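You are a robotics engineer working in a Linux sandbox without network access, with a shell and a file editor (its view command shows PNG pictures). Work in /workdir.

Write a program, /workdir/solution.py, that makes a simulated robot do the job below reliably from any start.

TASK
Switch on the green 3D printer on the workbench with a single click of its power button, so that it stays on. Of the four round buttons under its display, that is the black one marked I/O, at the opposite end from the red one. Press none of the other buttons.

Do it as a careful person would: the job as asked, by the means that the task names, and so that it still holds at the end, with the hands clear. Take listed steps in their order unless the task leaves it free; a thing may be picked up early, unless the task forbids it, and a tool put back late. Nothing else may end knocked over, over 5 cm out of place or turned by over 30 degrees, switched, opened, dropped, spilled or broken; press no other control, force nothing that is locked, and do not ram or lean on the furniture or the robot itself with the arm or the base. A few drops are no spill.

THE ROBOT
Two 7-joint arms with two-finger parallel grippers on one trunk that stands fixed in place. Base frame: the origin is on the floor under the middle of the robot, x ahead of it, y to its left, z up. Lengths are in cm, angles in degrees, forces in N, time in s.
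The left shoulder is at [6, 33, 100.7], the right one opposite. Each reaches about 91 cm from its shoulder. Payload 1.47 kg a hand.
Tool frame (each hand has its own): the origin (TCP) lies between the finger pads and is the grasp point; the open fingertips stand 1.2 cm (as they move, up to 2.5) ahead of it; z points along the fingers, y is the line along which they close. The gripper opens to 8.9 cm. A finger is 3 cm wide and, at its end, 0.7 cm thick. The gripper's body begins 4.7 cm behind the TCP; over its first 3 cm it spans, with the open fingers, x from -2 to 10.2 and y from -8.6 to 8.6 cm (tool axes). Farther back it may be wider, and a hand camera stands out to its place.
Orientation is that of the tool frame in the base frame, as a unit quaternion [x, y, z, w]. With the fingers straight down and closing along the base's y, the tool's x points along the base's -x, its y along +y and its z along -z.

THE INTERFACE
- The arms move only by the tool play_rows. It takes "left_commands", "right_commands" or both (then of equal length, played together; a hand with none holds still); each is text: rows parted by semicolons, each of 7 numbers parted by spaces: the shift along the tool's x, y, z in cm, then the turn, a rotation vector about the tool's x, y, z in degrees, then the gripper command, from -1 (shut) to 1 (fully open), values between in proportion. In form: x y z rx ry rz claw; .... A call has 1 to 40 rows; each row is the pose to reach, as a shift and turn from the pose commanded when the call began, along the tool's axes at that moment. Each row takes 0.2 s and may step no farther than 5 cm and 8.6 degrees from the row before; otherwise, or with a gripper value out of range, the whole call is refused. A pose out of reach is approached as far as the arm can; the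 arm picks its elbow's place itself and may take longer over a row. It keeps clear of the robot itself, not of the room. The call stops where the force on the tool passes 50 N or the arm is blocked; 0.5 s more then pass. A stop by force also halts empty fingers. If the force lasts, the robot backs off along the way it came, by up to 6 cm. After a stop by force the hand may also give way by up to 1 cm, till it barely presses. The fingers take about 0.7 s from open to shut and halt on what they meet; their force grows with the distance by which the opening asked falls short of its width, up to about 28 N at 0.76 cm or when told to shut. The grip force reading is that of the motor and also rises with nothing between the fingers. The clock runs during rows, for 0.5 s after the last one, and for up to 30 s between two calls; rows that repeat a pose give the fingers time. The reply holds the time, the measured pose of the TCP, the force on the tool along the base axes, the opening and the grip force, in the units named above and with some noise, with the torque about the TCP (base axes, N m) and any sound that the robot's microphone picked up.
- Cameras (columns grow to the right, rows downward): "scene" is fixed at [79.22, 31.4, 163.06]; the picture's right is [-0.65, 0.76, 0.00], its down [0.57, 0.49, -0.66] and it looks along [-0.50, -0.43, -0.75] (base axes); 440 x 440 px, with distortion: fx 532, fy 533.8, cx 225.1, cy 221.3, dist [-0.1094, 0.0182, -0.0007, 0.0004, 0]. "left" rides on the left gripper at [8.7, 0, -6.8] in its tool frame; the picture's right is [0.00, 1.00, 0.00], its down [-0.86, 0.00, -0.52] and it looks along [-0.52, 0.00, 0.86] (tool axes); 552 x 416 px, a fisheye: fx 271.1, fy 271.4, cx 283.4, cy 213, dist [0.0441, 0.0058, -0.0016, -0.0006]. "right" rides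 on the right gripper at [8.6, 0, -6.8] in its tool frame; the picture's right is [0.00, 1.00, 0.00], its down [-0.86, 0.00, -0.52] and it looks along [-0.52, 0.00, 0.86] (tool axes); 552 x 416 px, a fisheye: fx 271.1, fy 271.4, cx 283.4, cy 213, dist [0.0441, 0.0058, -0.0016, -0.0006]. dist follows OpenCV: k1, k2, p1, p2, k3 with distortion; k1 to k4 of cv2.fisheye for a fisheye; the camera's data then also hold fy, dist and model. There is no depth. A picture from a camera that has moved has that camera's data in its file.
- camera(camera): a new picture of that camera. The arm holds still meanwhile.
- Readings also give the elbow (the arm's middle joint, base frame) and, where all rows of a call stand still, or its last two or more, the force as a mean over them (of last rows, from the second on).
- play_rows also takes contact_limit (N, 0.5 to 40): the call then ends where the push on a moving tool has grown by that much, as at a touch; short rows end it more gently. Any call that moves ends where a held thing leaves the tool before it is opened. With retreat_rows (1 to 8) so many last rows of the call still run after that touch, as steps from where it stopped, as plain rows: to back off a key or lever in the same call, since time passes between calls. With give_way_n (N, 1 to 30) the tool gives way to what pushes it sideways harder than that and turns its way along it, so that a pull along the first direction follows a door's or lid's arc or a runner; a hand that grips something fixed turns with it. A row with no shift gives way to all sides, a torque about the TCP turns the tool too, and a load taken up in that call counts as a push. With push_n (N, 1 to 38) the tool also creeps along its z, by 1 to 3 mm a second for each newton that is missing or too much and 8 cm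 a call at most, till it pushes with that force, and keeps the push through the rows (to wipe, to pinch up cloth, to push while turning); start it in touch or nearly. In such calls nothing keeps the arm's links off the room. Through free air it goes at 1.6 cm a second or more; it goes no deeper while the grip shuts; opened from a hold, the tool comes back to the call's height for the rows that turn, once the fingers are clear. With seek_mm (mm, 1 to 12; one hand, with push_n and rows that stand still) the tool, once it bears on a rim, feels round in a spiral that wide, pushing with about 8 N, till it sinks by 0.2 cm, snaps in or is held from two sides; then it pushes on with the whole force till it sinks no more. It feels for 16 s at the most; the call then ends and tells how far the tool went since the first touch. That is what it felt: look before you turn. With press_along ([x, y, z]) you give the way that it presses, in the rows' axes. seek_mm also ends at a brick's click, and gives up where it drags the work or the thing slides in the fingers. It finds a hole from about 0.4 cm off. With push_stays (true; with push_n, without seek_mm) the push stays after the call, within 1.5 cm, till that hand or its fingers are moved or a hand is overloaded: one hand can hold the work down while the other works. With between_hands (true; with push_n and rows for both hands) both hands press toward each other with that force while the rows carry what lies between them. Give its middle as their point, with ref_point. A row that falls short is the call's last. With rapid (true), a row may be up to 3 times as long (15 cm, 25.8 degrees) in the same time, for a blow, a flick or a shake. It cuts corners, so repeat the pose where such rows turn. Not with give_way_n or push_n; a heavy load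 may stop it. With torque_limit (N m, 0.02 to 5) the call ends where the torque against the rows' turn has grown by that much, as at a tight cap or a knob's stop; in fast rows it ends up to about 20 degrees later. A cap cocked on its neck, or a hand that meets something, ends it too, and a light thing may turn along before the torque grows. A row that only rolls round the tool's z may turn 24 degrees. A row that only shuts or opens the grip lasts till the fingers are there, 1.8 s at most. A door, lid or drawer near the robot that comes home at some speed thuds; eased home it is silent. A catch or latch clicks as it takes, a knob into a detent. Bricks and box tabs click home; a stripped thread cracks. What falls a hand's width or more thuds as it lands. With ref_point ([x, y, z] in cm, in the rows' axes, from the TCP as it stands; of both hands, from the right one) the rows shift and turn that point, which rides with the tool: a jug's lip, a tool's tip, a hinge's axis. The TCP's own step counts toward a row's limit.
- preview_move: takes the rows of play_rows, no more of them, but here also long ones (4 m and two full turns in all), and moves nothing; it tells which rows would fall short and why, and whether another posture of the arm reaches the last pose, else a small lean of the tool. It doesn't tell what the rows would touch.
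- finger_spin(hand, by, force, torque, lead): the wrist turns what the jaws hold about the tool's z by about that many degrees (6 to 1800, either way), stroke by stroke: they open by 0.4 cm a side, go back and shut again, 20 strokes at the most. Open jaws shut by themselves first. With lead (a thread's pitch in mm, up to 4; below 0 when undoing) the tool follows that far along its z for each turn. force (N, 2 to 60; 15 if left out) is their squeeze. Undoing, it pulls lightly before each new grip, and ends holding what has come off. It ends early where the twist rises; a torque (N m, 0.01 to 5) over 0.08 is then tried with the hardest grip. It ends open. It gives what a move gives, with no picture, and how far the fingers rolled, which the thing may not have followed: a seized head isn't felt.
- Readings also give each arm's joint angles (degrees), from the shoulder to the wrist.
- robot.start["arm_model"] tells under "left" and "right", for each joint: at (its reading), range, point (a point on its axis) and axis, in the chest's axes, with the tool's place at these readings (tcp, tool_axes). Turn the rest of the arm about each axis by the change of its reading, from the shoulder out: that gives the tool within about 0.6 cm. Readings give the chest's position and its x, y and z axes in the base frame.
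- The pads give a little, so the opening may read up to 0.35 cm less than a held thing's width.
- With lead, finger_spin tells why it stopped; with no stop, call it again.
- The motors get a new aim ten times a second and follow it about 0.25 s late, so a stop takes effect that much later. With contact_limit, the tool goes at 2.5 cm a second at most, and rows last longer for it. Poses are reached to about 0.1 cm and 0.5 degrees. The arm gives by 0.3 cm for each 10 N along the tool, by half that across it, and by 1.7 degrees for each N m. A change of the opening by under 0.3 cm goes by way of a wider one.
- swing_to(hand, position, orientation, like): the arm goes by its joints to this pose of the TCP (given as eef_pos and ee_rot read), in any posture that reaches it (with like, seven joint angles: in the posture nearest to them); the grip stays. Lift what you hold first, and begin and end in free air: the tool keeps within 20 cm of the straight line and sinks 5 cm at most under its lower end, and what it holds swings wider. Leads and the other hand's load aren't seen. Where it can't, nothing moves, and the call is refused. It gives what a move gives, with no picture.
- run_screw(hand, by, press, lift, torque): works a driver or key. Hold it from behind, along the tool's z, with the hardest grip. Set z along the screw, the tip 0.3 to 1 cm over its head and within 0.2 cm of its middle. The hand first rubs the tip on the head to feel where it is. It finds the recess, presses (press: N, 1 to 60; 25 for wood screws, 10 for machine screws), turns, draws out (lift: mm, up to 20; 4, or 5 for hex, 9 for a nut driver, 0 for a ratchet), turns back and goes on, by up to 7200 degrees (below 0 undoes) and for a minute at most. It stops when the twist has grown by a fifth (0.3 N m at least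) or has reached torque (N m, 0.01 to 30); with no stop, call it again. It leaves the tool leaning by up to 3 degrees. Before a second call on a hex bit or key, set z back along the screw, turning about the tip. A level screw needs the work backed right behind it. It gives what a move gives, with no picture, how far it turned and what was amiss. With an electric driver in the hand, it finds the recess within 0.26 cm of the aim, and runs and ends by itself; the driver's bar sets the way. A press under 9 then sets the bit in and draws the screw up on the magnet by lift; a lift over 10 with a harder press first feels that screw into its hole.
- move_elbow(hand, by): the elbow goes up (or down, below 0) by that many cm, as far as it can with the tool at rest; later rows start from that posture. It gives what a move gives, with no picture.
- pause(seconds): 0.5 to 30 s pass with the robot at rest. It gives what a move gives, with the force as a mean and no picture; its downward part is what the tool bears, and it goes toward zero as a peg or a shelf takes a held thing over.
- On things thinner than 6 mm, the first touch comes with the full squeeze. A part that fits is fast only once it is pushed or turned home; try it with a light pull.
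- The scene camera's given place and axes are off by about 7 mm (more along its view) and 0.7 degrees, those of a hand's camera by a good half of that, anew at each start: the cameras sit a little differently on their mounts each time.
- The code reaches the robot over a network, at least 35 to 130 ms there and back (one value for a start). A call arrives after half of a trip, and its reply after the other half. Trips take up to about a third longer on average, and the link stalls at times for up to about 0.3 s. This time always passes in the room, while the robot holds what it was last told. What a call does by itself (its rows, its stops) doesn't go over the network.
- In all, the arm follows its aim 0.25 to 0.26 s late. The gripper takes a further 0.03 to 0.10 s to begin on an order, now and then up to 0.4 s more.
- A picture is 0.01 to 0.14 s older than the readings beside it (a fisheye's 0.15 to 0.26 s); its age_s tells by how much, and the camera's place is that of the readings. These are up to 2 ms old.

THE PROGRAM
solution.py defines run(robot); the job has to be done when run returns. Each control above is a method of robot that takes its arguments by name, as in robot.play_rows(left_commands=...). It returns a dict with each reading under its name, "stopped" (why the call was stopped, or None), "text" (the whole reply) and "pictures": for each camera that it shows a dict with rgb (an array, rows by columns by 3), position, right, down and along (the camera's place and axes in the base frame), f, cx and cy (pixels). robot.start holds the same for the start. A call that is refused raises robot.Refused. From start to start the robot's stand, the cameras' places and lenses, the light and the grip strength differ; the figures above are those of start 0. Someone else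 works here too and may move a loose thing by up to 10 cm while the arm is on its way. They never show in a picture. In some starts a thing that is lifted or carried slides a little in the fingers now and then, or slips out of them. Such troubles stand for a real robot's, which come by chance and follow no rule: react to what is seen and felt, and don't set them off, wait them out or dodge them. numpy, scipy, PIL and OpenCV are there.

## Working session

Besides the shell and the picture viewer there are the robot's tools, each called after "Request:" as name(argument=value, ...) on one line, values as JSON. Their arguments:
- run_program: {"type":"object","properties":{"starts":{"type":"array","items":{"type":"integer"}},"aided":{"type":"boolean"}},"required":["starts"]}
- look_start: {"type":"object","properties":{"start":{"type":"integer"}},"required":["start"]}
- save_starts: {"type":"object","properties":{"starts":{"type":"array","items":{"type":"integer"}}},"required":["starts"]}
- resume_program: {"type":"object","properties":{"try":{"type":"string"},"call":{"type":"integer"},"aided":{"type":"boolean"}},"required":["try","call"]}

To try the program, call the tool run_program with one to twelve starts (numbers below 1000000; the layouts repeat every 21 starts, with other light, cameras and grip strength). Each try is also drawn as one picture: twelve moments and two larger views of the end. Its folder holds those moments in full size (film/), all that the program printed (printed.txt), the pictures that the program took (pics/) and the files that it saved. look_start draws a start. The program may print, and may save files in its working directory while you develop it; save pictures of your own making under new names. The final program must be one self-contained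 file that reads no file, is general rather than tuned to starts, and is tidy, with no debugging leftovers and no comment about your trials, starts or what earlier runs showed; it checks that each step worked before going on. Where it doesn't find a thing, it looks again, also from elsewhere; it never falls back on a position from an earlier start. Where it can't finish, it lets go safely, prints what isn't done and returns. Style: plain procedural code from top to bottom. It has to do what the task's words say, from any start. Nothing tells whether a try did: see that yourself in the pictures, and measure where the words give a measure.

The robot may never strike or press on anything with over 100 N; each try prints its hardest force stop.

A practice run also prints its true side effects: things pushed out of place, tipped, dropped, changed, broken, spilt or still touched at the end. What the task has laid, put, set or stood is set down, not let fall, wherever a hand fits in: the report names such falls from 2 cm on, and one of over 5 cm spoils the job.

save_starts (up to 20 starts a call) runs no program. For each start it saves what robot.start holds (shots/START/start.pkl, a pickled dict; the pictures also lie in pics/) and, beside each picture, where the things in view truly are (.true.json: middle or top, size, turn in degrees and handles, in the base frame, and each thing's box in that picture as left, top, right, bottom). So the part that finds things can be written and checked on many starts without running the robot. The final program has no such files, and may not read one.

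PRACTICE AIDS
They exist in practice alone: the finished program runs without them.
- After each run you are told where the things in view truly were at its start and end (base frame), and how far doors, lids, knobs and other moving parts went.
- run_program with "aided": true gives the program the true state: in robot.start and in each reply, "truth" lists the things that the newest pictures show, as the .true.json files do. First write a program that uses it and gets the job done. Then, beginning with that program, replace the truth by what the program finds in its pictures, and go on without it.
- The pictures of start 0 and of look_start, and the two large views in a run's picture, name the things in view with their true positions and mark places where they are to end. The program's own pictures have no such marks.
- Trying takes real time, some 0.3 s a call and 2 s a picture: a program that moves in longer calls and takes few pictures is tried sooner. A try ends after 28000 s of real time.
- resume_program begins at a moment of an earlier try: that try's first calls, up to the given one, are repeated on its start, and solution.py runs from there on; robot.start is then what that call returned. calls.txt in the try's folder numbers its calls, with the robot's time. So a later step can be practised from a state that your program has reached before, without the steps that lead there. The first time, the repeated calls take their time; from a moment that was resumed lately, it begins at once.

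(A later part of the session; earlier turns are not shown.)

View /workdir/pics/tiles_scene.png

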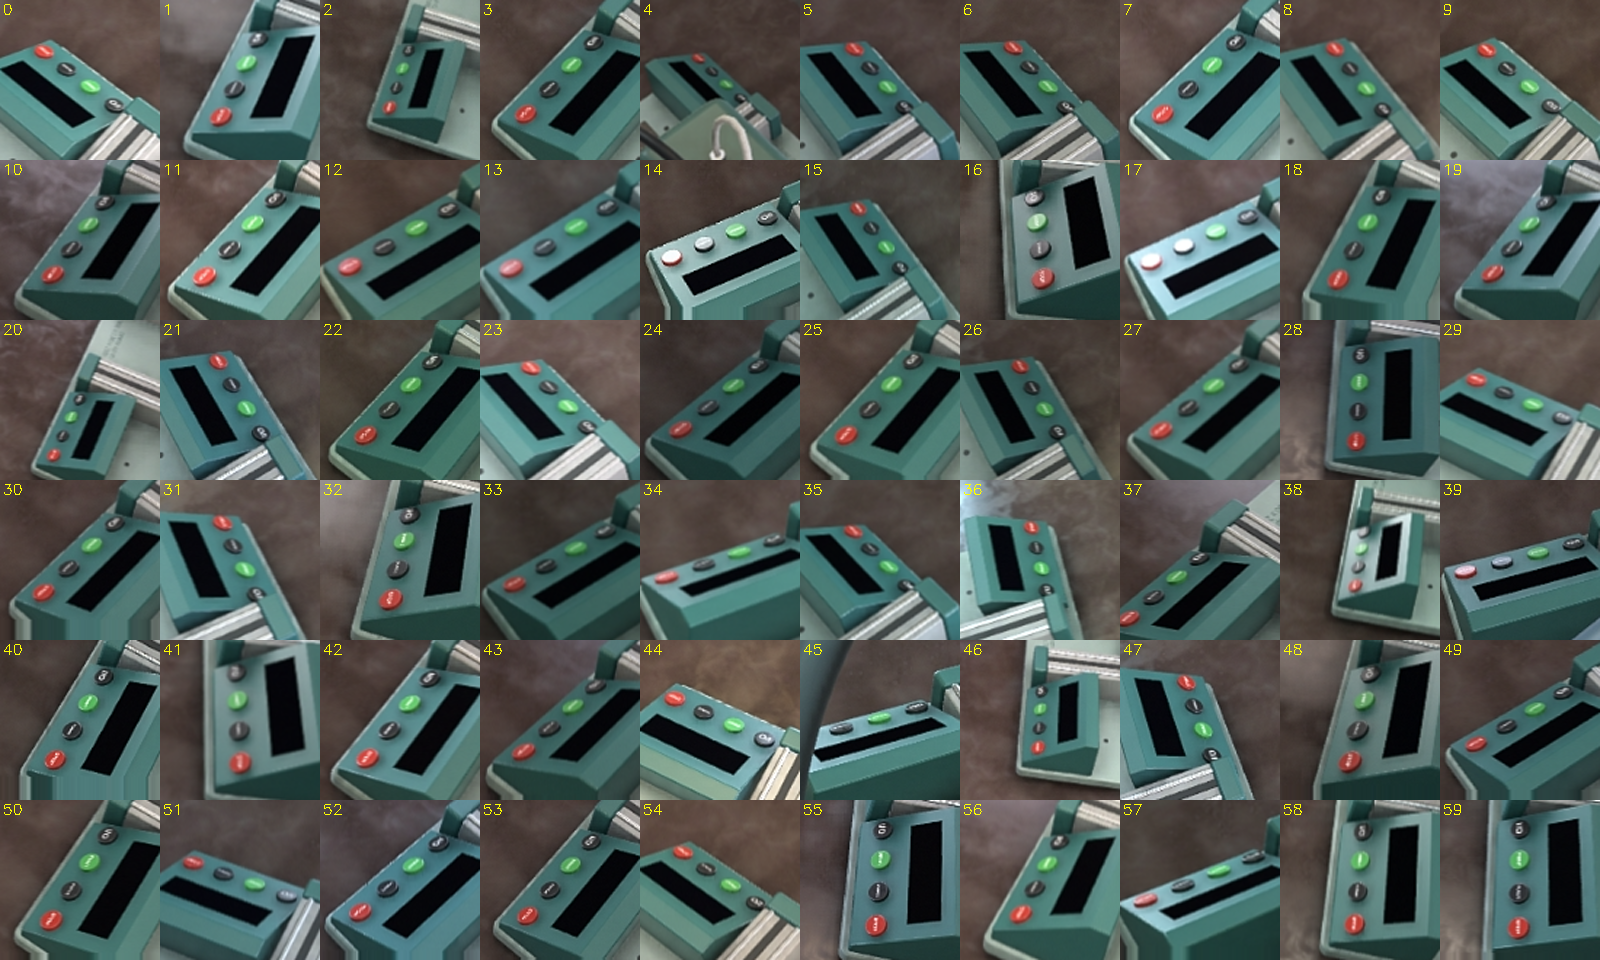

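View /workdir/pics/tiles_right.png

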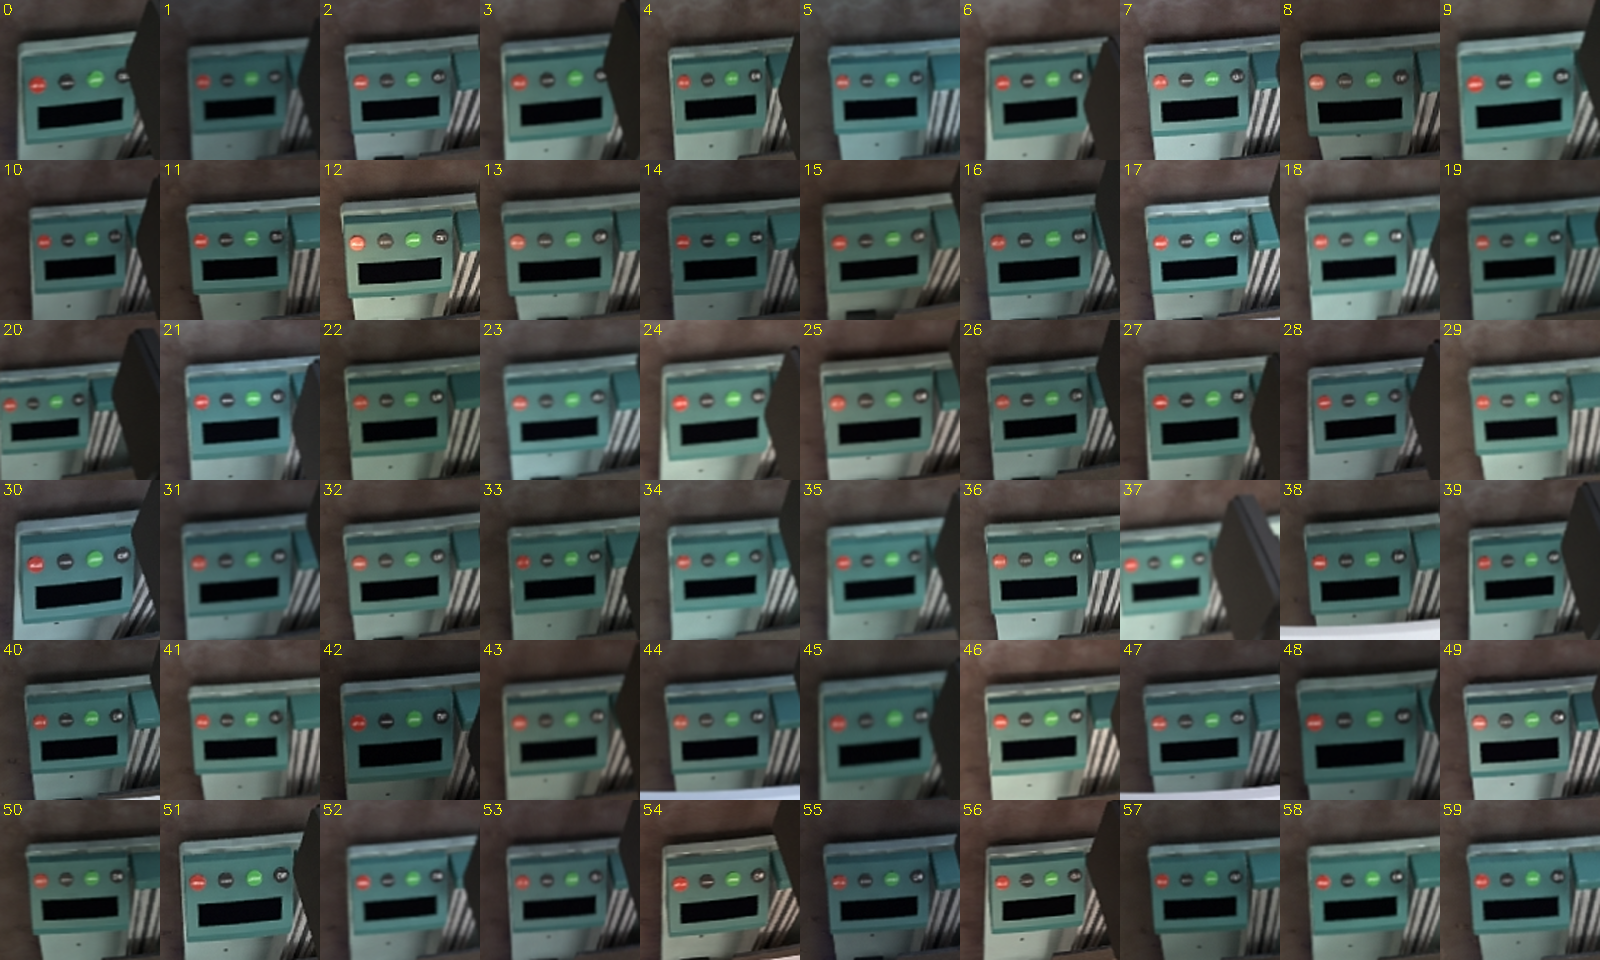

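```bash
cd /workdir; cat > solution.py <<'E'
"""Switch on the 3D printer with one click of its I/O button.

The row of buttons (red, dark, green, I/O) is found by its colours, measured
from close by with the right hand's camera, and the last button is pressed
with the shut fingertips. The display tells whether the printer is on.
Lengths are in cm, angles in degrees, forces in N.
"""
import itertools

import cv2
import numpy as np
from scipy.ndimage import map_coordinates
from scipy.optimize import least_squares
from scipy.spatial.transform import Rotation

OPEN, SHUT = 1, -1
RED, DARK, GREEN, POWER = range(4)  # the buttons; the display's corners follow
UP = np.array([0.0, 0.0, 1.0])

TIP_AHEAD = 2.5      # shut fingertips ahead of the TCP
HOVER_GAP = 1.3      # fingertips to the button's middle when the press begins
PRESS_BEYOND = 0.9   # the farthest that the fingertips aim past that middle
PRESS_STEP = 0.1     # per row
PRESS_FORCE = 4.5
GUARD_FORCE = 4.0    # ends a move near the printer at an unplanned touch
HAND_CLEARANCE = 24  # sideways room between the idle hand and the button

FLAT_SCALE = 20      # pixels per cm of the flattened console picture
FLAT_HALF = 10       # that picture reaches this far from the row's middle

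# Close views: the tool's turn from the console's frame, and where the middle
# of the button row then lies in the tool frame.
CLOSE_VIEWS = [((0, 0, 0), (7, 0, 12)),
               ((0, 0, 45), (6, 4, 10)),
               ((0, 18, -12), (2, -5, 11)),
               ((0, -8, 0), (6, 6, 9)),
               ((0, 10, 25), (6, -3, 10)),
               ((0, 0, 15), (2, 2, 10)),
               ((0, 15, 0), (7, 3, 12))]
VIEWS_NEEDED = 4
# Where the power button lies in the tool frame when the display is read.
CHECK_VIEWS = [(4, 0, 10), (6, 4, 11), (2, 3, 13)]
# Search views: shift and turn of the hand from its first pose, in base axes.
SEARCH_VIEWS = [((4, -8, 3), (0, -15, 10)),
                ((10, 0, 2), (0, -15, 0)),
                ((2, -4, 10), (0, -20, 20)),
                ((6, -16, 6), (0, -20, -20)),
                ((0, -22, 10), (0, -25, 0))]


class Unfinished(Exception):
    """The job can't be carried on; the message says why."""


# ---------------------------------------------------------------- geometry

def unit(v):
    return v / np.linalg.norm(v, axis=-1, keepdims=True)


def turn(degrees):
    return Rotation.from_rotvec(np.array(degrees, float), degrees=True).as_matrix()


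def camera_axes(pic):
    return np.column_stack([pic["right"], pic["down"], pic["along"]])


def lens(pic):
    matrix = np.array([[pic["f"], 0, pic["cx"]],
                       [0, pic.get("fy", pic["f"]), pic["cy"]],
                       [0, 0, 1.0]])
    return matrix, np.array(pic.get("dist", np.zeros(4)), float)


def rays(pic, pixels):
    """Base frame directions of the lines of sight through these pixels."""
    model = cv2.fisheye if pic.get("model") == "fisheye" else cv2
    pixels = np.array(pixels, float).reshape(-1, 1, 2)
    flat = model.undistortPoints(pixels, *lens(pic)).reshape(-1, 2)
    return unit(np.c_[flat, np.ones(len(flat))] @ camera_axes(pic).T)


def project(pic, points):
    """Pixels at which these base frame points show."""
    model = cv2.fisheye if pic.get("model") == "fisheye" else cv2
    local = (points.reshape(-1, 3) - pic["position"]) @ camera_axes(pic)
    local[:, 2] = np.maximum(local[:, 2], 1e-3)
    pixels = model.projectPoints(local[:, None], np.zeros(3), np.zeros(3), *lens(pic))[0]
    return pixels.reshape(*points.shape[:-1], 2)


def intersect(origins, directions):
    """The point nearest to all these lines, and its largest distance from one."""
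    across = [np.eye(3) - np.outer(d, d) for d in directions]
    pull = sum(a @ o for a, o in zip(across, origins))
    point = np.linalg.lstsq(sum(across), pull, rcond=None)[0]
    return point, max(np.linalg.norm(a @ (point - o)) for a, o in zip(across, origins))


def console_frame(along_row, inward):
    """Tool axes square to the console: x down its slope, y along the row, z into it."""
    y = unit(along_row) * np.sign(along_row @ np.cross(UP, inward))
    z = unit(inward - (inward @ y) * y)
    return np.column_stack([np.cross(y, z), y, z])


# ------------------------------------------------- finding the row from afar

def sample(image, pixels):
    return map_coordinates(image, [pixels[..., 1], pixels[..., 0]], order=1, mode="nearest")


def colour_maps(rgb):
    """How red, green and teal each pixel is, whatever its brightness."""
    r, g, b = cv2.split(cv2.GaussianBlur(rgb.astype(np.float32), (0, 0), 0.8))
    total = r + g + b + 30
    return ((r - np.maximum(g, b)) / total, (g - np.maximum(r, b)) / total,
            ((g + b) / 2 - r) / total)


def spots(strength, levels):
    """Middle and diameter of each compact spot that stands out of a colour map."""
    found = []
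    for level in levels:
        mask = cv2.morphologyEx((strength > level).astype(np.uint8), cv2.MORPH_CLOSE,
                                np.ones((3, 3), np.uint8))
        _, _, stats, middles = cv2.connectedComponentsWithStats(mask)
        for (_, _, w, h, area), middle in zip(stats[1:], middles[1:]):
            if area >= 8 and area > 0.4 * w * h and max(w, h) < min(70, 3.5 * min(w, h)):
                found.append((middle, max(w, h)))
    return found


def sight_row(pic):
    """Lines of sight to the red and the green button, or None.

    They count only with teal panel between the buttons and a colourless
    button both midway between the two and one place beyond the green.
    """
    red, green, teal = colour_maps(pic["rgb"])
    places = np.array([0.25, 0.75, 1.25, 0.5, 1.5])[:, None]
    best, best_score = None, 0.02
    for (a, size_a), (b, size_b) in itertools.product(spots(red, (0.08, 0.14, 0.22)),
                                                      spots(green, (0.05, 0.09, 0.13))):
        spacing = np.linalg.norm(b - a) / max(size_a, size_b)
        if not (2 < spacing < 7 and 0.5 < size_a / size_b < 2):
            continue
        tint = sample(teal, a + places * (b - a))
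        score = tint[:3].min() - np.abs(tint[3:]).mean()
        if score > best_score:
            best, best_score = (a, b), score
    return None if best is None else (np.array(pic["position"]), rays(pic, best))


def locate_row(sightings):
    """Red and green button from the two sightings that agree best, or None."""
    best, best_doubt = None, np.inf
    for (o1, d1), (o2, d2) in itertools.combinations(filter(None, sightings), 2):
        parallax = np.linalg.norm(np.cross(d1[0], d2[0]))
        (red, miss_red), (green, miss_green) = (intersect([o1, o2], d) for d in zip(d1, d2))
        miss, span = max(miss_red, miss_green), green - red
        if (parallax < 0.12 or miss > 2 or not 3 < np.linalg.norm(span) < 12
                or abs(unit(span)[2]) > 0.3 or (red - o1) @ d1[0] < 0):
            continue
        doubt = (miss + 1) / parallax
        if doubt < best_doubt:
            best, best_doubt = (red, green), doubt
    return best


# ----------------------------------------------- measuring it from close by

def flat_to_base(pixels, middle, frame):
    """Base frame points of pixels of the flattened picture."""
    offset = np.asarray(pixels, float) / FLAT_SCALE - FLAT_HALF
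    return middle + offset[..., :1] * frame[:, 1] + offset[..., 1:] * frame[:, 0]


def flatten(pic, middle, frame):
    """The picture as it falls on the console's plane: the row runs across it."""
    side = np.arange(2 * FLAT_HALF * FLAT_SCALE)
    grid = np.dstack(np.meshgrid(side, side))
    source = project(pic, flat_to_base(grid, middle, frame)).astype(np.float32)
    return cv2.remap(pic["rgb"], source, None, cv2.INTER_LINEAR).astype(np.float32)


def button_middle(flat, guess, pitch):
    """Middle of the round outline near this pixel, or None if there is none."""
    angles = np.linspace(0, 2 * np.pi, 48, endpoint=False)
    spokes = np.c_[np.cos(angles), np.sin(angles)]
    oval = np.c_[np.ones(len(angles)), spokes, np.cos(2 * angles), np.sin(2 * angles)]
    radii = np.linspace(0.14, 0.42, 40) * pitch
    smooth = cv2.GaussianBlur(flat, (0, 0), 1.0)
    panel = (smooth[..., 2] - smooth[..., 0]) / (smooth.sum(axis=2) + 30)
    panel -= np.maximum(colour_maps(flat)[1], 0)

    shifts = np.linspace(-0.25, 0.25, 15) * pitch
    trials = guess + np.dstack(np.meshgrid(shifts, shifts)).reshape(-1, 1, 2)
    contrast = (sample(panel, trials + 0.35 * pitch * spokes)
                - sample(panel, trials + 0.2 * pitch * spokes))
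    middle = trials[np.argmax(np.clip(contrast, -0.1, 0.1).mean(axis=1)), 0]
    for _ in range(2):
        rise = np.gradient(sample(panel, middle + spokes[:, None] * radii[:, None]), axis=1)
        rim = radii[np.argmax(rise, axis=1)]
        fit = least_squares(lambda c: oval @ c - rim, [np.median(rim), 0, 0, 0, 0],
                            loss="cauchy", f_scale=0.01 * pitch)
        middle = middle + fit.x[1:3]
    is_round = np.mean(np.abs(fit.fun) < 0.03 * pitch) > 0.65
    return middle if is_round and 0.18 < fit.x[0] / pitch < 0.38 else None


def display_corners(flat, row_middle, pitch):
    """Corners of the black display above the buttons, or None."""
    value = cv2.GaussianBlur(flat.max(axis=2), (0, 0), 1.0)
    panel = np.median(sample(value, row_middle + np.outer([-1, 0, 1], [pitch, 0])))
    dark = (value < 0.5 * panel).astype(np.uint8)
    for outline in cv2.findContours(dark, cv2.RETR_LIST, cv2.CHAIN_APPROX_NONE)[0]:
        hull = cv2.convexHull(outline)
        quad = cv2.approxPolyDP(hull, 0.15 * pitch, True)[:, 0].astype(float)
        offset = (quad.mean(axis=0) - row_middle) / pitch
        if (len(quad) != 4 or not 1 < cv2.contourArea(hull) / pitch ** 2 < 5
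                or abs(offset[0]) > 0.7 or not -2 < offset[1] < -0.5):
            continue
        points, edges = outline[:, 0].astype(np.float32), []
        for a, b in zip(quad, np.roll(quad, -1, axis=0)):
            way = unit(b - a)
            share = (points - a) @ way / np.linalg.norm(b - a)
            near = np.abs((points - a) @ [-way[1], way[0]]) < 0.1 * pitch
            edge = points[near & (share > 0.1) & (share < 0.9)]
            if len(edge) < 10:
                return None
            vx, vy, x, y = cv2.fitLine(edge, cv2.DIST_HUBER, 0, 0.01, 0.01).ravel()
            edges.append([-vy, vx, vy * x - vx * y])
        corners = np.cross(edges, np.roll(edges, -1, axis=0))
        corners = corners[:, :2] / corners[:, 2:]
        spread = corners - corners.mean(axis=0)
        return corners[np.argsort(np.arctan2(spread[:, 1], spread[:, 0]))]
    return None


def read_console(pic, middle, frame):
    """What a close picture shows of a console expected about there, or None.

    That is the lines of sight to the four buttons and the display's four
    corners, and whether there is writing on the display.
    """
    sighting = sight_row(pic)
    if sighting is None:
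        return None
    origin, directions = sighting
    depth = ((middle - origin) @ frame[:, 2]) / (directions @ frame[:, 2])
    red, green = origin + directions * depth[:, None]
    middle = red + 0.75 * (green - red)
    step = (green - red) / 2 @ frame[:, [1, 0]] * FLAT_SCALE
    pitch = np.linalg.norm(step)
    centre = np.full(2, FLAT_HALF * FLAT_SCALE)

    flat = flatten(pic, middle, frame)
    buttons = [button_middle(flat, centre + (k - 1.5) * step, pitch) for k in range(4)]
    corners = display_corners(flat, centre, pitch)
    if corners is None or any(b is None for b in buttons):
        return None

    inner = corners + 0.25 * (corners.mean(axis=0) - corners)
    inside = cv2.fillConvexPoly(np.zeros(flat.shape[:2], np.uint8), inner.astype(np.int32), 1)
    value = flat.max(axis=2)
    panel = np.median(sample(value, centre + np.outer([-1, 0, 1], step)))
    return {"origin": origin, "axes": camera_axes(pic),
            "rays": unit(flat_to_base(np.vstack([buttons, corners]), middle, frame) - origin),
            "lit": np.mean(value[inside > 0] > 0.6 * panel) > 0.08}


def sight_errors(view, points, mount):
    """How far the lines of sight pass from the points, given the camera's mounting error."""
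    axes = view["axes"]
    origin = view["origin"] + axes @ mount[:3]
    directions = view["rays"] @ (axes @ turn(mount[3:]) @ axes.T).T
    return np.cross(points - origin, directions)


def fit_console(views):
    """Solve for the console's points and the camera's mounting error together.

    Gives None unless the views agree on four evenly spaced buttons in a line.
    """
    origins = [v["origin"] for v in views]
    first = [intersect(origins, [v["rays"][k] for v in views])[0] for k in range(8)]

    def residuals(x):
        errors = [sight_errors(v, x[6:].reshape(8, 3), x[:6]) for v in views]
        return np.r_[np.ravel(errors) / 0.03, x[:6] / 0.5]

    x = least_squares(residuals, np.r_[np.zeros(6), np.ravel(first)], loss="soft_l1").x
    mount, points = x[:6], x[6:].reshape(8, 3)
    miss = max(np.linalg.norm(sight_errors(v, points, mount), axis=1).max() for v in views)
    steps = np.diff(points[:4], axis=0)
    if miss > 0.25 or np.abs(steps - steps.mean(axis=0)).max() > 0.3:
        return None
    normal = np.linalg.svd(points[4:] - points[4:].mean(axis=0))[2][2]
    inward = normal * np.sign(normal @ (points[POWER] - origins[0]))
    return {"points": points, "mount": mount,
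            "frame": console_frame(points[POWER] - points[RED], inward)}


# ------------------------------------------------------------------ moving

def pose(reading, hand="right"):
    return (np.array(reading[hand + "_eef_pos"]),
            Rotation.from_quat(reading[hand + "_ee_rot"]).as_matrix())


def rows_text(rows):
    return "; ".join(" ".join(f"{v:.4f}" for v in row) for row in rows)


def play(robot, state, hand, rows, **options):
    """Play rows; state then holds the newest readings."""
    reply = robot.play_rows(**{hand + "_commands": rows_text(rows)}, **options)
    state.clear()
    state.update(reply)


def move(robot, state, position, axes, claw, hand="right", guarded=False):
    """Go straight to a pose and come to rest; tells whether the hand got there."""
    here, facing = pose(state, hand)
    shift = facing.T @ (position - here)
    rotation = Rotation.from_matrix(facing.T @ axes).as_rotvec(degrees=True)
    count = min(int(max(np.linalg.norm(shift) / 2, np.linalg.norm(rotation) / 5)) + 2, 38)
    shares = np.r_[(1 - np.cos(np.linspace(0, np.pi, count + 1)[1:])) / 2, 1, 1]
    options = {"contact_limit": GUARD_FORCE} if guarded else {}
    play(robot, state, hand, [[*(s * shift), *(s * rotation), claw] for s in shares], **options)
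    if state["stopped"]:
        raise Unfinished(f"the {hand} arm was stopped on its way ({state['stopped']})")
    here, facing = pose(state, hand)
    return (np.linalg.norm(position - here) < 1
            and Rotation.from_matrix(facing.T @ axes).magnitude() < np.radians(3))


def take_picture(robot, camera="right"):
    return robot.camera(camera=camera)["pictures"][camera]


# ------------------------------------------------------------------- steps

def find_row(robot, state, pictures):
    """Rough places of the red and green button, looking from elsewhere if need be."""
    sightings = [sight_row(pic) for pic in pictures]
    row = locate_row(sightings)
    home, facing = pose(robot.start)
    for shift, rotation in SEARCH_VIEWS:
        if row is not None:
            break
        move(robot, state, home + shift, turn(rotation) @ facing, OPEN)
        sightings += [sight_row(take_picture(robot, name)) for name in ("right", "scene")]
        row = locate_row(sightings)
    if row is None:
        raise Unfinished("the printer's buttons were not found")
    return row


def clear_left_hand(robot, state, power):
    """Move the idle hand aside so that the right one has room."""
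    here, facing = pose(state, "left")
    lacking = min(power[1] + HAND_CLEARANCE, state["left_elbow"][1]) - here[1]
    if lacking > 1 and not move(robot, state, here + [0, lacking, 0], facing, OPEN, "left"):
        raise Unfinished("the left hand could not make room")


def measure_console(robot, state, red, green):
    """The console as measured from several close views, or None."""
    middle = red + 0.75 * (green - red)
    along_row = (green - red) * [1, 1, 0]
    ahead = unit(np.cross(along_row, UP))
    ahead *= np.sign(ahead @ middle)
    frame = console_frame(along_row, 0.6 * ahead - UP)  # from in front and above
    views = []
    for rotation, place in CLOSE_VIEWS:
        axes = frame @ turn(rotation)
        move(robot, state, middle - axes @ place, axes, OPEN)
        view = read_console(take_picture(robot), middle, frame)
        if view is None:
            continue
        views.append(view)
        if len(views) >= VIEWS_NEEDED:
            console = fit_console(views[-VIEWS_NEEDED:])
            if console is not None:
                return console
    return None


def look_at_console(robot, state, console):
    """A fresh view of the console from a hand's width away, or None."""
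    points, frame = console["points"], console["frame"]
    for place in CHECK_VIEWS:
        move(robot, state, points[POWER] - frame @ place, frame, SHUT)
        view = read_console(take_picture(robot), points[:4].mean(axis=0), frame)
        if view is not None:
            return view
    return None


def press_power(robot, state, console):
    """Press the button once, gently, and let go; tells whether it clicked."""
    frame = console["frame"]
    hover = console["points"][POWER] - (TIP_AHEAD + HOVER_GAP) * frame[:, 2]
    move(robot, state, hover - 2 * frame[:, 2], frame, SHUT, guarded=True)
    for _ in range(3):
        arrived = move(robot, state, hover, frame, SHUT, guarded=True)
        if arrived and np.linalg.norm(pose(state)[0] - hover) < 0.25:
            break
    else:
        raise Unfinished("the fingertips could not be set over the power button")
    if state["right_grip_width"] > 0.3:
        raise Unfinished("the fingers did not shut")

    depths = np.arange(PRESS_STEP, HOVER_GAP + PRESS_BEYOND, PRESS_STEP)
    way_back = depths[-1] - np.array([0.7, 1.5, 2.5, 3.5])
    play(robot, state, "right", [[0, 0, z, 0, 0, 0, SHUT] for z in np.r_[depths, way_back]],
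         contact_limit=PRESS_FORCE, retreat_rows=len(way_back))
    return "click" in str(state.get("heard", ""))


def switch_on(robot, state):
    pictures = list(robot.start["pictures"].values())
    for attempt in range(3):
        if attempt:
            move(robot, state, *pose(robot.start), OPEN)
            pictures = [take_picture(robot, name) for name in robot.start["pictures"]]
        red, green = find_row(robot, state, pictures)
        clear_left_hand(robot, state, red + 1.5 * (green - red))
        console = measure_console(robot, state, red, green)
        if console is None:
            print("The close views don't agree on the buttons; looking again.")
            continue

        before = look_at_console(robot, state, console)
        if before is None or np.abs(sight_errors(before, console["points"],
                                                 console["mount"])).max() > 0.35:
            print("The buttons are not where they were measured; looking again.")
            continue
        if before["lit"]:
            print("The display is lit: the printer is on.")
            return

        clicked = press_power(robot, state, console)
        robot.pause(seconds=1)
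        after = look_at_console(robot, state, console)
        if after is None:
            raise Unfinished("the display could not be read after the press")
        if after["lit"]:
            print("The power button was pressed and the display is lit: the printer is on.")
            return
        if clicked:
            raise Unfinished("the button clicked, but the display stays dark")
        print("No click, and the display is dark; looking again.")
    raise Unfinished("the power button was not clicked")


def run(robot):
    state = dict(robot.start)
    try:
        switch_on(robot, state)
    except (Unfinished, robot.Refused) as reason:
        print(f"Not done: the printer is not known to be on, as {reason}.")
        claw = SHUT if state["right_grip_width"] < 1 else OPEN
        try:
            play(robot, state, "right", [[0, 0, -z, 0, 0, 0, claw] for z in range(1, 6)])
        except robot.Refused as refusal:
            print(f"The hand could not back off: {refusal}.")
E
cp solution.py core.py
cat > test_coarse.py <<'E'
import pickle,json,os,numpy as np,time
from core import *
np.set_printoptions(precision=2,suppress=True,linewidth=200)
for s in sorted(int(s) for s in os.listdir('shots')):
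    d=pickle.load(open(f'shots/{s}/start.pkl','rb'))
    P=np.array([x for x in json.load(open(f'shots/{s}/pics/000_right.true.json'))['things'] if 'power' in x['name']][0]['centre'])
    Rd=P+[.69,-9.83,0]; G=P+[.23,-3.28,0]
    t=time.time()
    S={c:sight_row(p) for c,p in d['pictures'].items()}
    e={c:None if v is None else round(float(max(np.linalg.norm(np.cross(Rd-v[0],v[1][0])),np.linalg.norm(np.cross(G-v[0],v[1][1])))),1) for c,v in S.items()}
    r=locate_row(list(S.values()))
    print(s,e,None if r is None else (r[1]-G, round(float(np.degrees(np.arctan2(*(r[1]-r[0])[:2]))+4),1)),round(time.time()-t,2))
E
python test_coarse.py
```

```text
0 {'scene': 0.8, 'right': 0.3, 'left': None} (array([-0.45,  0.31,  0.37]), -0.5) 0.03
1 {'scene': 0.5, 'right': 1.0, 'left': None} (array([ 0.33, -0.49,  0.09]), 1.2) 0.02
2 {'scene': 1.9, 'right': 0.4, 'left': None} (array([-1.67, -0.34,  1.18]), 0.5) 0.03
3 {'scene': 1.6, 'right': 0.7, 'left': None} (array([-0.97,  0.21,  0.65]), 0.9) 0.02
4 {'scene': 1.4, 'right': 0.6, 'left': None} (array([ 0.8 ,  0.01, -1.02]), -0.9) 0.02
5 {'scene': 1.0, 'right': 0.2, 'left': None} (array([-0.68,  0.11,  0.42]), 0.5) 0.02
6 {'scene': 1.2, 'right': 0.1, 'left': None} (array([ 0.79, -0.13, -0.14]), -0.6) 0.02
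7 {'scene': 0.1, 'right': 0.4, 'left': None} (array([-0.07, -0.12, -0.18]), 0.1) 0.02
8 {'scene': 0.1, 'right': 0.8, 'left': None} (array([0.2 , 0.06, 0.66]), -0.1) 0.02
9 {'scene': 0.9, 'right': 0.5, 'left': None} (array([-0.79, -0.33,  0.26]), 0.3) 0.02
10 {'scene': 0.4, 'right': 0.3, 'left': None} (array([ 0.28,  0.01, -0.32]), 0.9) 0.02
11 {'scene': 0.1, 'right': 0.7, 'left': None} (array([-0.12, -0.18, -0.37]), 0.2) 0.02
12 {'scene': 1.3, 'right': None, 'left': None} None 0.02
13 {'scene': 0.5, 'right': 0.4, 'left': None} (array([ 0.27, -0.26,  0.15]), -0.2) 0.02
14 {'scene': 1.4, 'right': 0.7, 'left': None} (array([0.69, 0.19, 0.  ]), -2.2) 0.02
15 {'scene': 0.9, 'right': 0.5, 'left': None} (array([-0.41,  0.63,  0.27]), -1.0) 0.02
16 {'scene': 0.9, 'right': 0.7, 'left': None} (array([ 0.53, -0.22,  0.05]), 1.3) 0.02
17 {'scene': None, 'right': 1.2, 'left': 54.6} None 0.02
18 {'scene': 0.7, 'right': 0.6, 'left': None} (array([-0.6 , -0.6 ,  0.86]), -0.0) 0.02
19 {'scene': 0.9, 'right': 0.1, 'left': None} (array([-0.69, -0.11,  0.53]), 0.3) 0.02
20 {'scene': 0.7, 'right': 0.6, 'left': None} (array([-0.45, -0.17, -0.33]), -0.9) 0.02
21 {'scene': 0.9, 'right': 0.8, 'left': None} (array([-0.23, -0.23, -0.83]), 1.1) 0.02
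22 {'scene': 0.5, 'right': 0.8, 'left': None} (array([ 0.15,  0.83, -0.51]), 1.2) 0.02
23 {'scene': 0.8, 'right': 0.5, 'left': None} (array([ 0.11, -0.64,  0.14]), -1.2) 0.02
24 {'scene': 0.8, 'right': 0.6, 'left': None} (array([ 0.09, -0.2 ,  0.08]), -0.8) 0.02
25 {'scene': 0.7, 'right': None, 'left': None} None 0.02
26 {'scene': 0.8, 'right': 0.6, 'left': None} (array([ 0.7 , -0.12, -0.88]), 0.4) 0.02
27 {'scene': 0.5, 'right': 0.7, 'left': None} (array([-0.36, -0.45, -0.16]), 0.4) 0.02
28 {'scene': 1.3, 'right': 0.1, 'left': None} (array([-1.41, -0.57,  1.21]), -0.8) 0.02
29 {'scene': 0.8, 'right': 0.2, 'left': None} (array([ 0.68, -0.16, -0.45]), 0.2) 0.02
30 {'scene': 0.8, 'right': 0.6, 'left': None} (array([-0.13, -0.17,  0.03]), -0.4) 0.02
31 {'scene': 1.5, 'right': 0.7, 'left': None} (array([-0.17, -0.66,  0.28]), 0.9) 0.02
32 {'scene': 1.4, 'right': 0.9, 'left': None} (array([ 0.99, -0.24, -0.3 ]), 0.5) 0.02
33 {'scene': 0.7, 'right': 0.5, 'left': None} (array([-0.24, -0.23,  0.79]), 0.1) 0.02
34 {'scene': 1.0, 'right': 0.5, 'left': None} (array([-0.38,  0.2 ,  0.15]), 1.1) 0.02
35 {'scene': 1.4, 'right': 0.3, 'left': None} (array([-1.05, -0.45,  0.68]), -0.9) 0.02
36 {'scene': 0.1, 'right': 0.3, 'left': None} (array([ 0.04, -0.1 ,  0.21]), 0.4) 0.02
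37 {'scene': 0.7, 'right': 0.5, 'left': None} (array([-0.54, -0.06,  0.14]), 0.3) 0.02
38 {'scene': None, 'right': 0.8, 'left': None} None 0.02
39 {'scene': 0.6, 'right': 1.0, 'left': None} (array([-0.19,  0.13, -0.65]), 0.1) 0.02
40 {'scene': 0.7, 'right': 0.3, 'left': None} (array([-0.65, -0.14,  0.04]), 0.2) 0.02
41 {'scene': 1.1, 'right': 0.3, 'left': None} (array([-0.15,  0.42,  0.5 ]), 0.1) 0.02
42 {'scene': 0.6, 'right': 0.3, 'left': None} (array([-0.4 , -0.21,  0.69]), -0.2) 0.02
43 {'scene': 0.4, 'right': 0.6, 'left': None} (array([-0.06, -0.44,  0.55]), 0.2) 0.02
44 {'scene': 0.7, 'right': 1.0, 'left': None} (array([ 0.28, -0.22, -1.13]), -0.6) 0.02
45 {'scene': None, 'right': 0.3, 'left': None} None 0.02
46 {'scene': 1.6, 'right': 0.2, 'left': None} (array([ 1.25, -0.06, -1.1 ]), 0.4) 0.02
47 {'scene': 1.3, 'right': 0.4, 'left': None} (array([ 0.76,  0.51, -0.93]), 0.7) 0.02
48 {'scene': 1.4, 'right': 0.5, 'left': None} (array([ 0.27, -0.59, -0.66]), 0.2) 0.02
49 {'scene': 0.7, 'right': 0.7, 'left': None} (array([-0.37,  0.06, -0.12]), 0.7) 0.02
50 {'scene': 0.8, 'right': 0.2, 'left': None} (array([ 0.71,  0.05, -0.35]), 1.3) 0.02
51 {'scene': 0.7, 'right': 0.4, 'left': None} (array([ 0.37, -0.08, -0.58]), -0.7) 0.02
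52 {'scene': 0.5, 'right': 0.2, 'left': None} (array([ 0.31,  0.13, -0.37]), -0.5) 0.02
53 {'scene': 0.4, 'right': 0.8, 'left': None} (array([-0.31, -0.43, -0.15]), 1.2) 0.02
54 {'scene': 1.7, 'right': None, 'left': None} None 0.02
55 {'scene': 2.0, 'right': 0.4, 'left': None} (array([ 1.3 , -0.54, -1.24]), -0.2) 0.02
56 {'scene': 0.8, 'right': None, 'left': 0.6} (array([-0.35,  0.06,  0.37]), -1.5) 0.02
57 {'scene': 0.5, 'right': 0.8, 'left': None} (array([ 0.05,  0.15, -0.79]), 0.7) 0.02
58 {'scene': 1.2, 'right': 1.0, 'left': None} (array([-0.45,  0.31,  1.53]), 0.2) 0.02
59 {'scene': 0.8, 'right': 0.8, 'left': None} (array([-0.12, -0.4 , -0.81]), -0.9) 0.02
60 {'scene': None, 'right': 0.7, 'left': None} None 0.02
```

```bash
cd /workdir; cat > dbg.py <<'E'
import pickle,json,os,numpy as np,time
from core import *
np.set_printoptions(precision=3,suppress=True,linewidth=200)
for s,c in [(12,'right'),(25,'right'),(54,'right'),(56,'right'),(38,'scene'),(60,'scene'),(17,'left'),(21,'right'),(28,'right')]:
    d=pickle.load(open(f'shots/{s}/start.pkl','rb')); p=d['pictures'][c]
    r,g,t=colour_maps(p['rgb'])
    if c=='left':
        v=sight_row(p); a,b=project(p,v[0]+v[1]*30)
    else:
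        T={x['name'].split()[2]:x for x in json.load(open(f'shots/{s}/pics/000_{c}.true.json'))['things'] if 'button' in x['name']}
        a,b=[np.reshape(T[k]['box'],(2,2)).mean(0)-.5 for k in('stop','print')]
    px=a+np.arange(7)[:,None]/4*(b-a)
    print(s,c,a,b);print(' r',sample(r,px));print(' g',sample(g,px));print(' t',sample(t,px))
    print(' ',[(m,z) for m,z in spots(r,(.08,.14,.22)) if np.linalg.norm(m-a)<5],[(m,z) for m,z in spots(g,(.05,.09,.13)) if np.linalg.norm(m-b)<5])
E
python dbg.py
```

```text
12 right [291.  339.5] [330.  337.5]
 r [ 0.149 -0.052  0.024 -0.067 -0.111 -0.078  0.013]
 g [-0.149  0.044 -0.024  0.041  0.111  0.035 -0.013]
 t [-0.176  0.031 -0.042  0.046  0.041  0.061 -0.022]
  [(array([291.137, 339.453]), np.int32(11)), (array([291.964, 338.804]), np.int32(10))] [(array([329.641, 337.551]), np.int32(16)), (array([329.607, 337.393]), np.int32(12)), (array([329.795, 337.192]), np.int32(10))]
25 right [303.5 342.5] [342.5 339.5]
 r [ 0.196 -0.062  0.019 -0.082 -0.117 -0.092  0.014]
 g [-0.196  0.032 -0.019  0.031  0.117  0.03  -0.014]
 t [-0.214  0.046 -0.03   0.066  0.045  0.077 -0.021]
  [(array([303.949, 342.214]), np.int32(11)), (array([304., 342.]), np.int32(9)), (array([304.143, 339.929]), np.int32(5))] [(array([342.226, 339.433]), np.int32(15)), (array([342.368, 339.263]), np.int32(12)), (array([342.09 , 339.269]), np.int32(10))]
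54 right [324.5 340.5] [361.  336.5]
 r [ 0.264 -0.068  0.03  -0.077 -0.112 -0.082  0.029]
 g [-0.264  0.035 -0.03   0.033  0.112  0.034 -0.029]
 t [-0.282  0.05  -0.042  0.061  0.035  0.065 -0.04 ]
  [(array([324.758, 340.411]), np.int32(12)), (array([324.688, 340.35 ]), np.int32(10)), (array([324.691, 340.291]), np.int32(8))] [(array([360.875, 336.895]), np.int32(15)), (array([360.914, 336.933]), np.int32(11)), (array([360.203, 336.609]), np.int32(10))]
56 right [325.  325.5] [358.5 322. ]
 r [ 0.265 -0.061  0.023 -0.079 -0.132 -0.084  0.024]
 g [-0.265  0.033 -0.023  0.03   0.132  0.027 -0.024]
 t [-0.282  0.045 -0.034  0.064  0.051  0.071 -0.031]
  [(array([325.317, 325.402]), np.int32(10)), (array([325.19 , 325.238]), np.int32(9)), (array([325.368, 324.947]), np.int32(8))] [(array([358.836, 322.445]), np.int32(13)), (array([358.791, 322.5  ]), np.int32(11)), (array([358.672, 322.293]), np.int32(9))]
38 scene [309.5 348. ] [313.5 323. ]
 r [ 0.141 -0.026 -0.012 -0.048 -0.081 -0.053 -0.008]
 g [-0.141  0.003 -0.002  0.005  0.071  0.008 -0.002]
 t [-0.145  0.024  0.011  0.046  0.045  0.049  0.007]
  [(array([309.241, 347.889]), np.int32(9)), (array([309.407, 348.519]), np.int32(7))] [(array([314.128, 323.213]), np.int32(9)), (array([314.778, 324.556]), np.int32(5))]
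60 scene [197.5 386. ] [247.  375.5]
 r [ 0.01  -0.057 -0.011 -0.071 -0.02  -0.078 -0.044]
 g [-0.013 -0.014 -0.002 -0.02   0.007 -0.021 -0.019]
 t [-0.011  0.05   0.009  0.061  0.017  0.068  0.034]
  [(array([198.091, 388.455]), np.int32(9))] [(array([248.115, 378.038]), np.int32(12))]
17 left [512.281 358.235] [528.497 405.521]
 r [ 0.103 -0.142 -0.055 -0.094 -0.156 -0.078 -0.021]
 g [-0.103  0.142  0.055  0.066  0.146  0.078  0.011]
 t [-0.107  0.059  0.004  0.061  0.079  0.029  0.011]
  [(array([512.286, 358.214]), np.int32(8))] [(array([528.5, 405.5]), np.int32(6))]
21 right [305.  289.5] [341. 286.]
 r [ 0.175 -0.138 -0.029 -0.149 -0.15  -0.15  -0.028]
 g [-0.175 -0.01  -0.017 -0.013  0.116 -0.015 -0.015]
 t [-0.177  0.133  0.021  0.142  0.093  0.142  0.021]
  [(array([305.5  , 289.125]), np.int32(10)), (array([305.469, 288.844]), np.int32(9)), (array([305.87 , 288.652]), np.int32(7))] [(array([341. , 286.5]), np.int32(12)), (array([340.848, 286.418]), np.int32(10)), (array([340.306, 286.028]), np.int32(8))]Traceback (most recent call last):
  File "/workdir/dbg.py", line 11, in <module>
    a,b=[np.reshape(T[k]['box'],(2,2)).mean(0)-.5 for k in('stop','print')]
                    ~^^^
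KeyError: 'print'
```

```bash
cd /workdir; python - <<'E'
s=open('core.py').read()
s=s.replace("""        tint = sample(teal, a + places * (b - a))
        score = tint[:3].min() - np.abs(tint[3:]).mean()
        if score > best_score:
""","""        gaps = a + np.outer([0.25, 0.75, 1.25], b - a)
        others = a + np.outer([0.5, 1.5], b - a)
        if sample(green, gaps).max() > 0.08 or sample(teal, gaps).min() < 0:
            continue
        score = sample(teal, gaps).min() - sample(teal, others).max()
        if score > best_score:
""").replace("    places = np.array([0.25, 0.75, 1.25, 0.5, 1.5])[:, None]\n","")
open('core.py','w').write(s)
E
python test_coarse.py | awk '/None 0\.|[0-9][0-9]\.[0-9][,}]|: [3-9]\./'
cat > wrap.py <<'E'


# ---- development wrapper
import pickle
np.set_printoptions(precision=2, suppress=True, linewidth=200)
LOG=[]
_read=read_console
def read_console(pic,middle,frame):
    v=_read(pic,middle,frame); LOG.append((pic,middle,frame)); print('view',None if v is None else v['lit']); return v
_fit=fit_console
def fit_console(views):
    c=_fit(views)
    print('fit',None if c is None else (c['points'][POWER],c['frame'][:,2],c['mount'],round(max(np.linalg.norm(sight_errors(v,c['points'],c['mount']),axis=1).max() for v in views),3))); return c
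_play=play
def play(robot,state,hand,rows,**o):
    _play(robot,state,hand,rows,**o)
    print(hand,state['clock'],state[hand+'_eef_pos'],state[hand+'_joint angles'],state['stopped'],state.get('heard'))
_move=move
def move(*a,**k):
    ok=_move(*a,**k)
    if not ok: print('  FELL SHORT')
    return ok
_run=run
def run(robot):
    try: _run(robot)
    finally: pickle.dump(LOG,open('log.pkl','wb'))
E
cat core.py wrap.py > solution.py
```

```text
17 {'scene': None, 'right': 1.2, 'left': None} None 0.02
38 {'scene': None, 'right': 0.8, 'left': None} None 0.02
45 {'scene': None, 'right': 0.3, 'left': None} None 0.02
60 {'scene': None, 'right': 0.6, 'left': None} None 0.02
```

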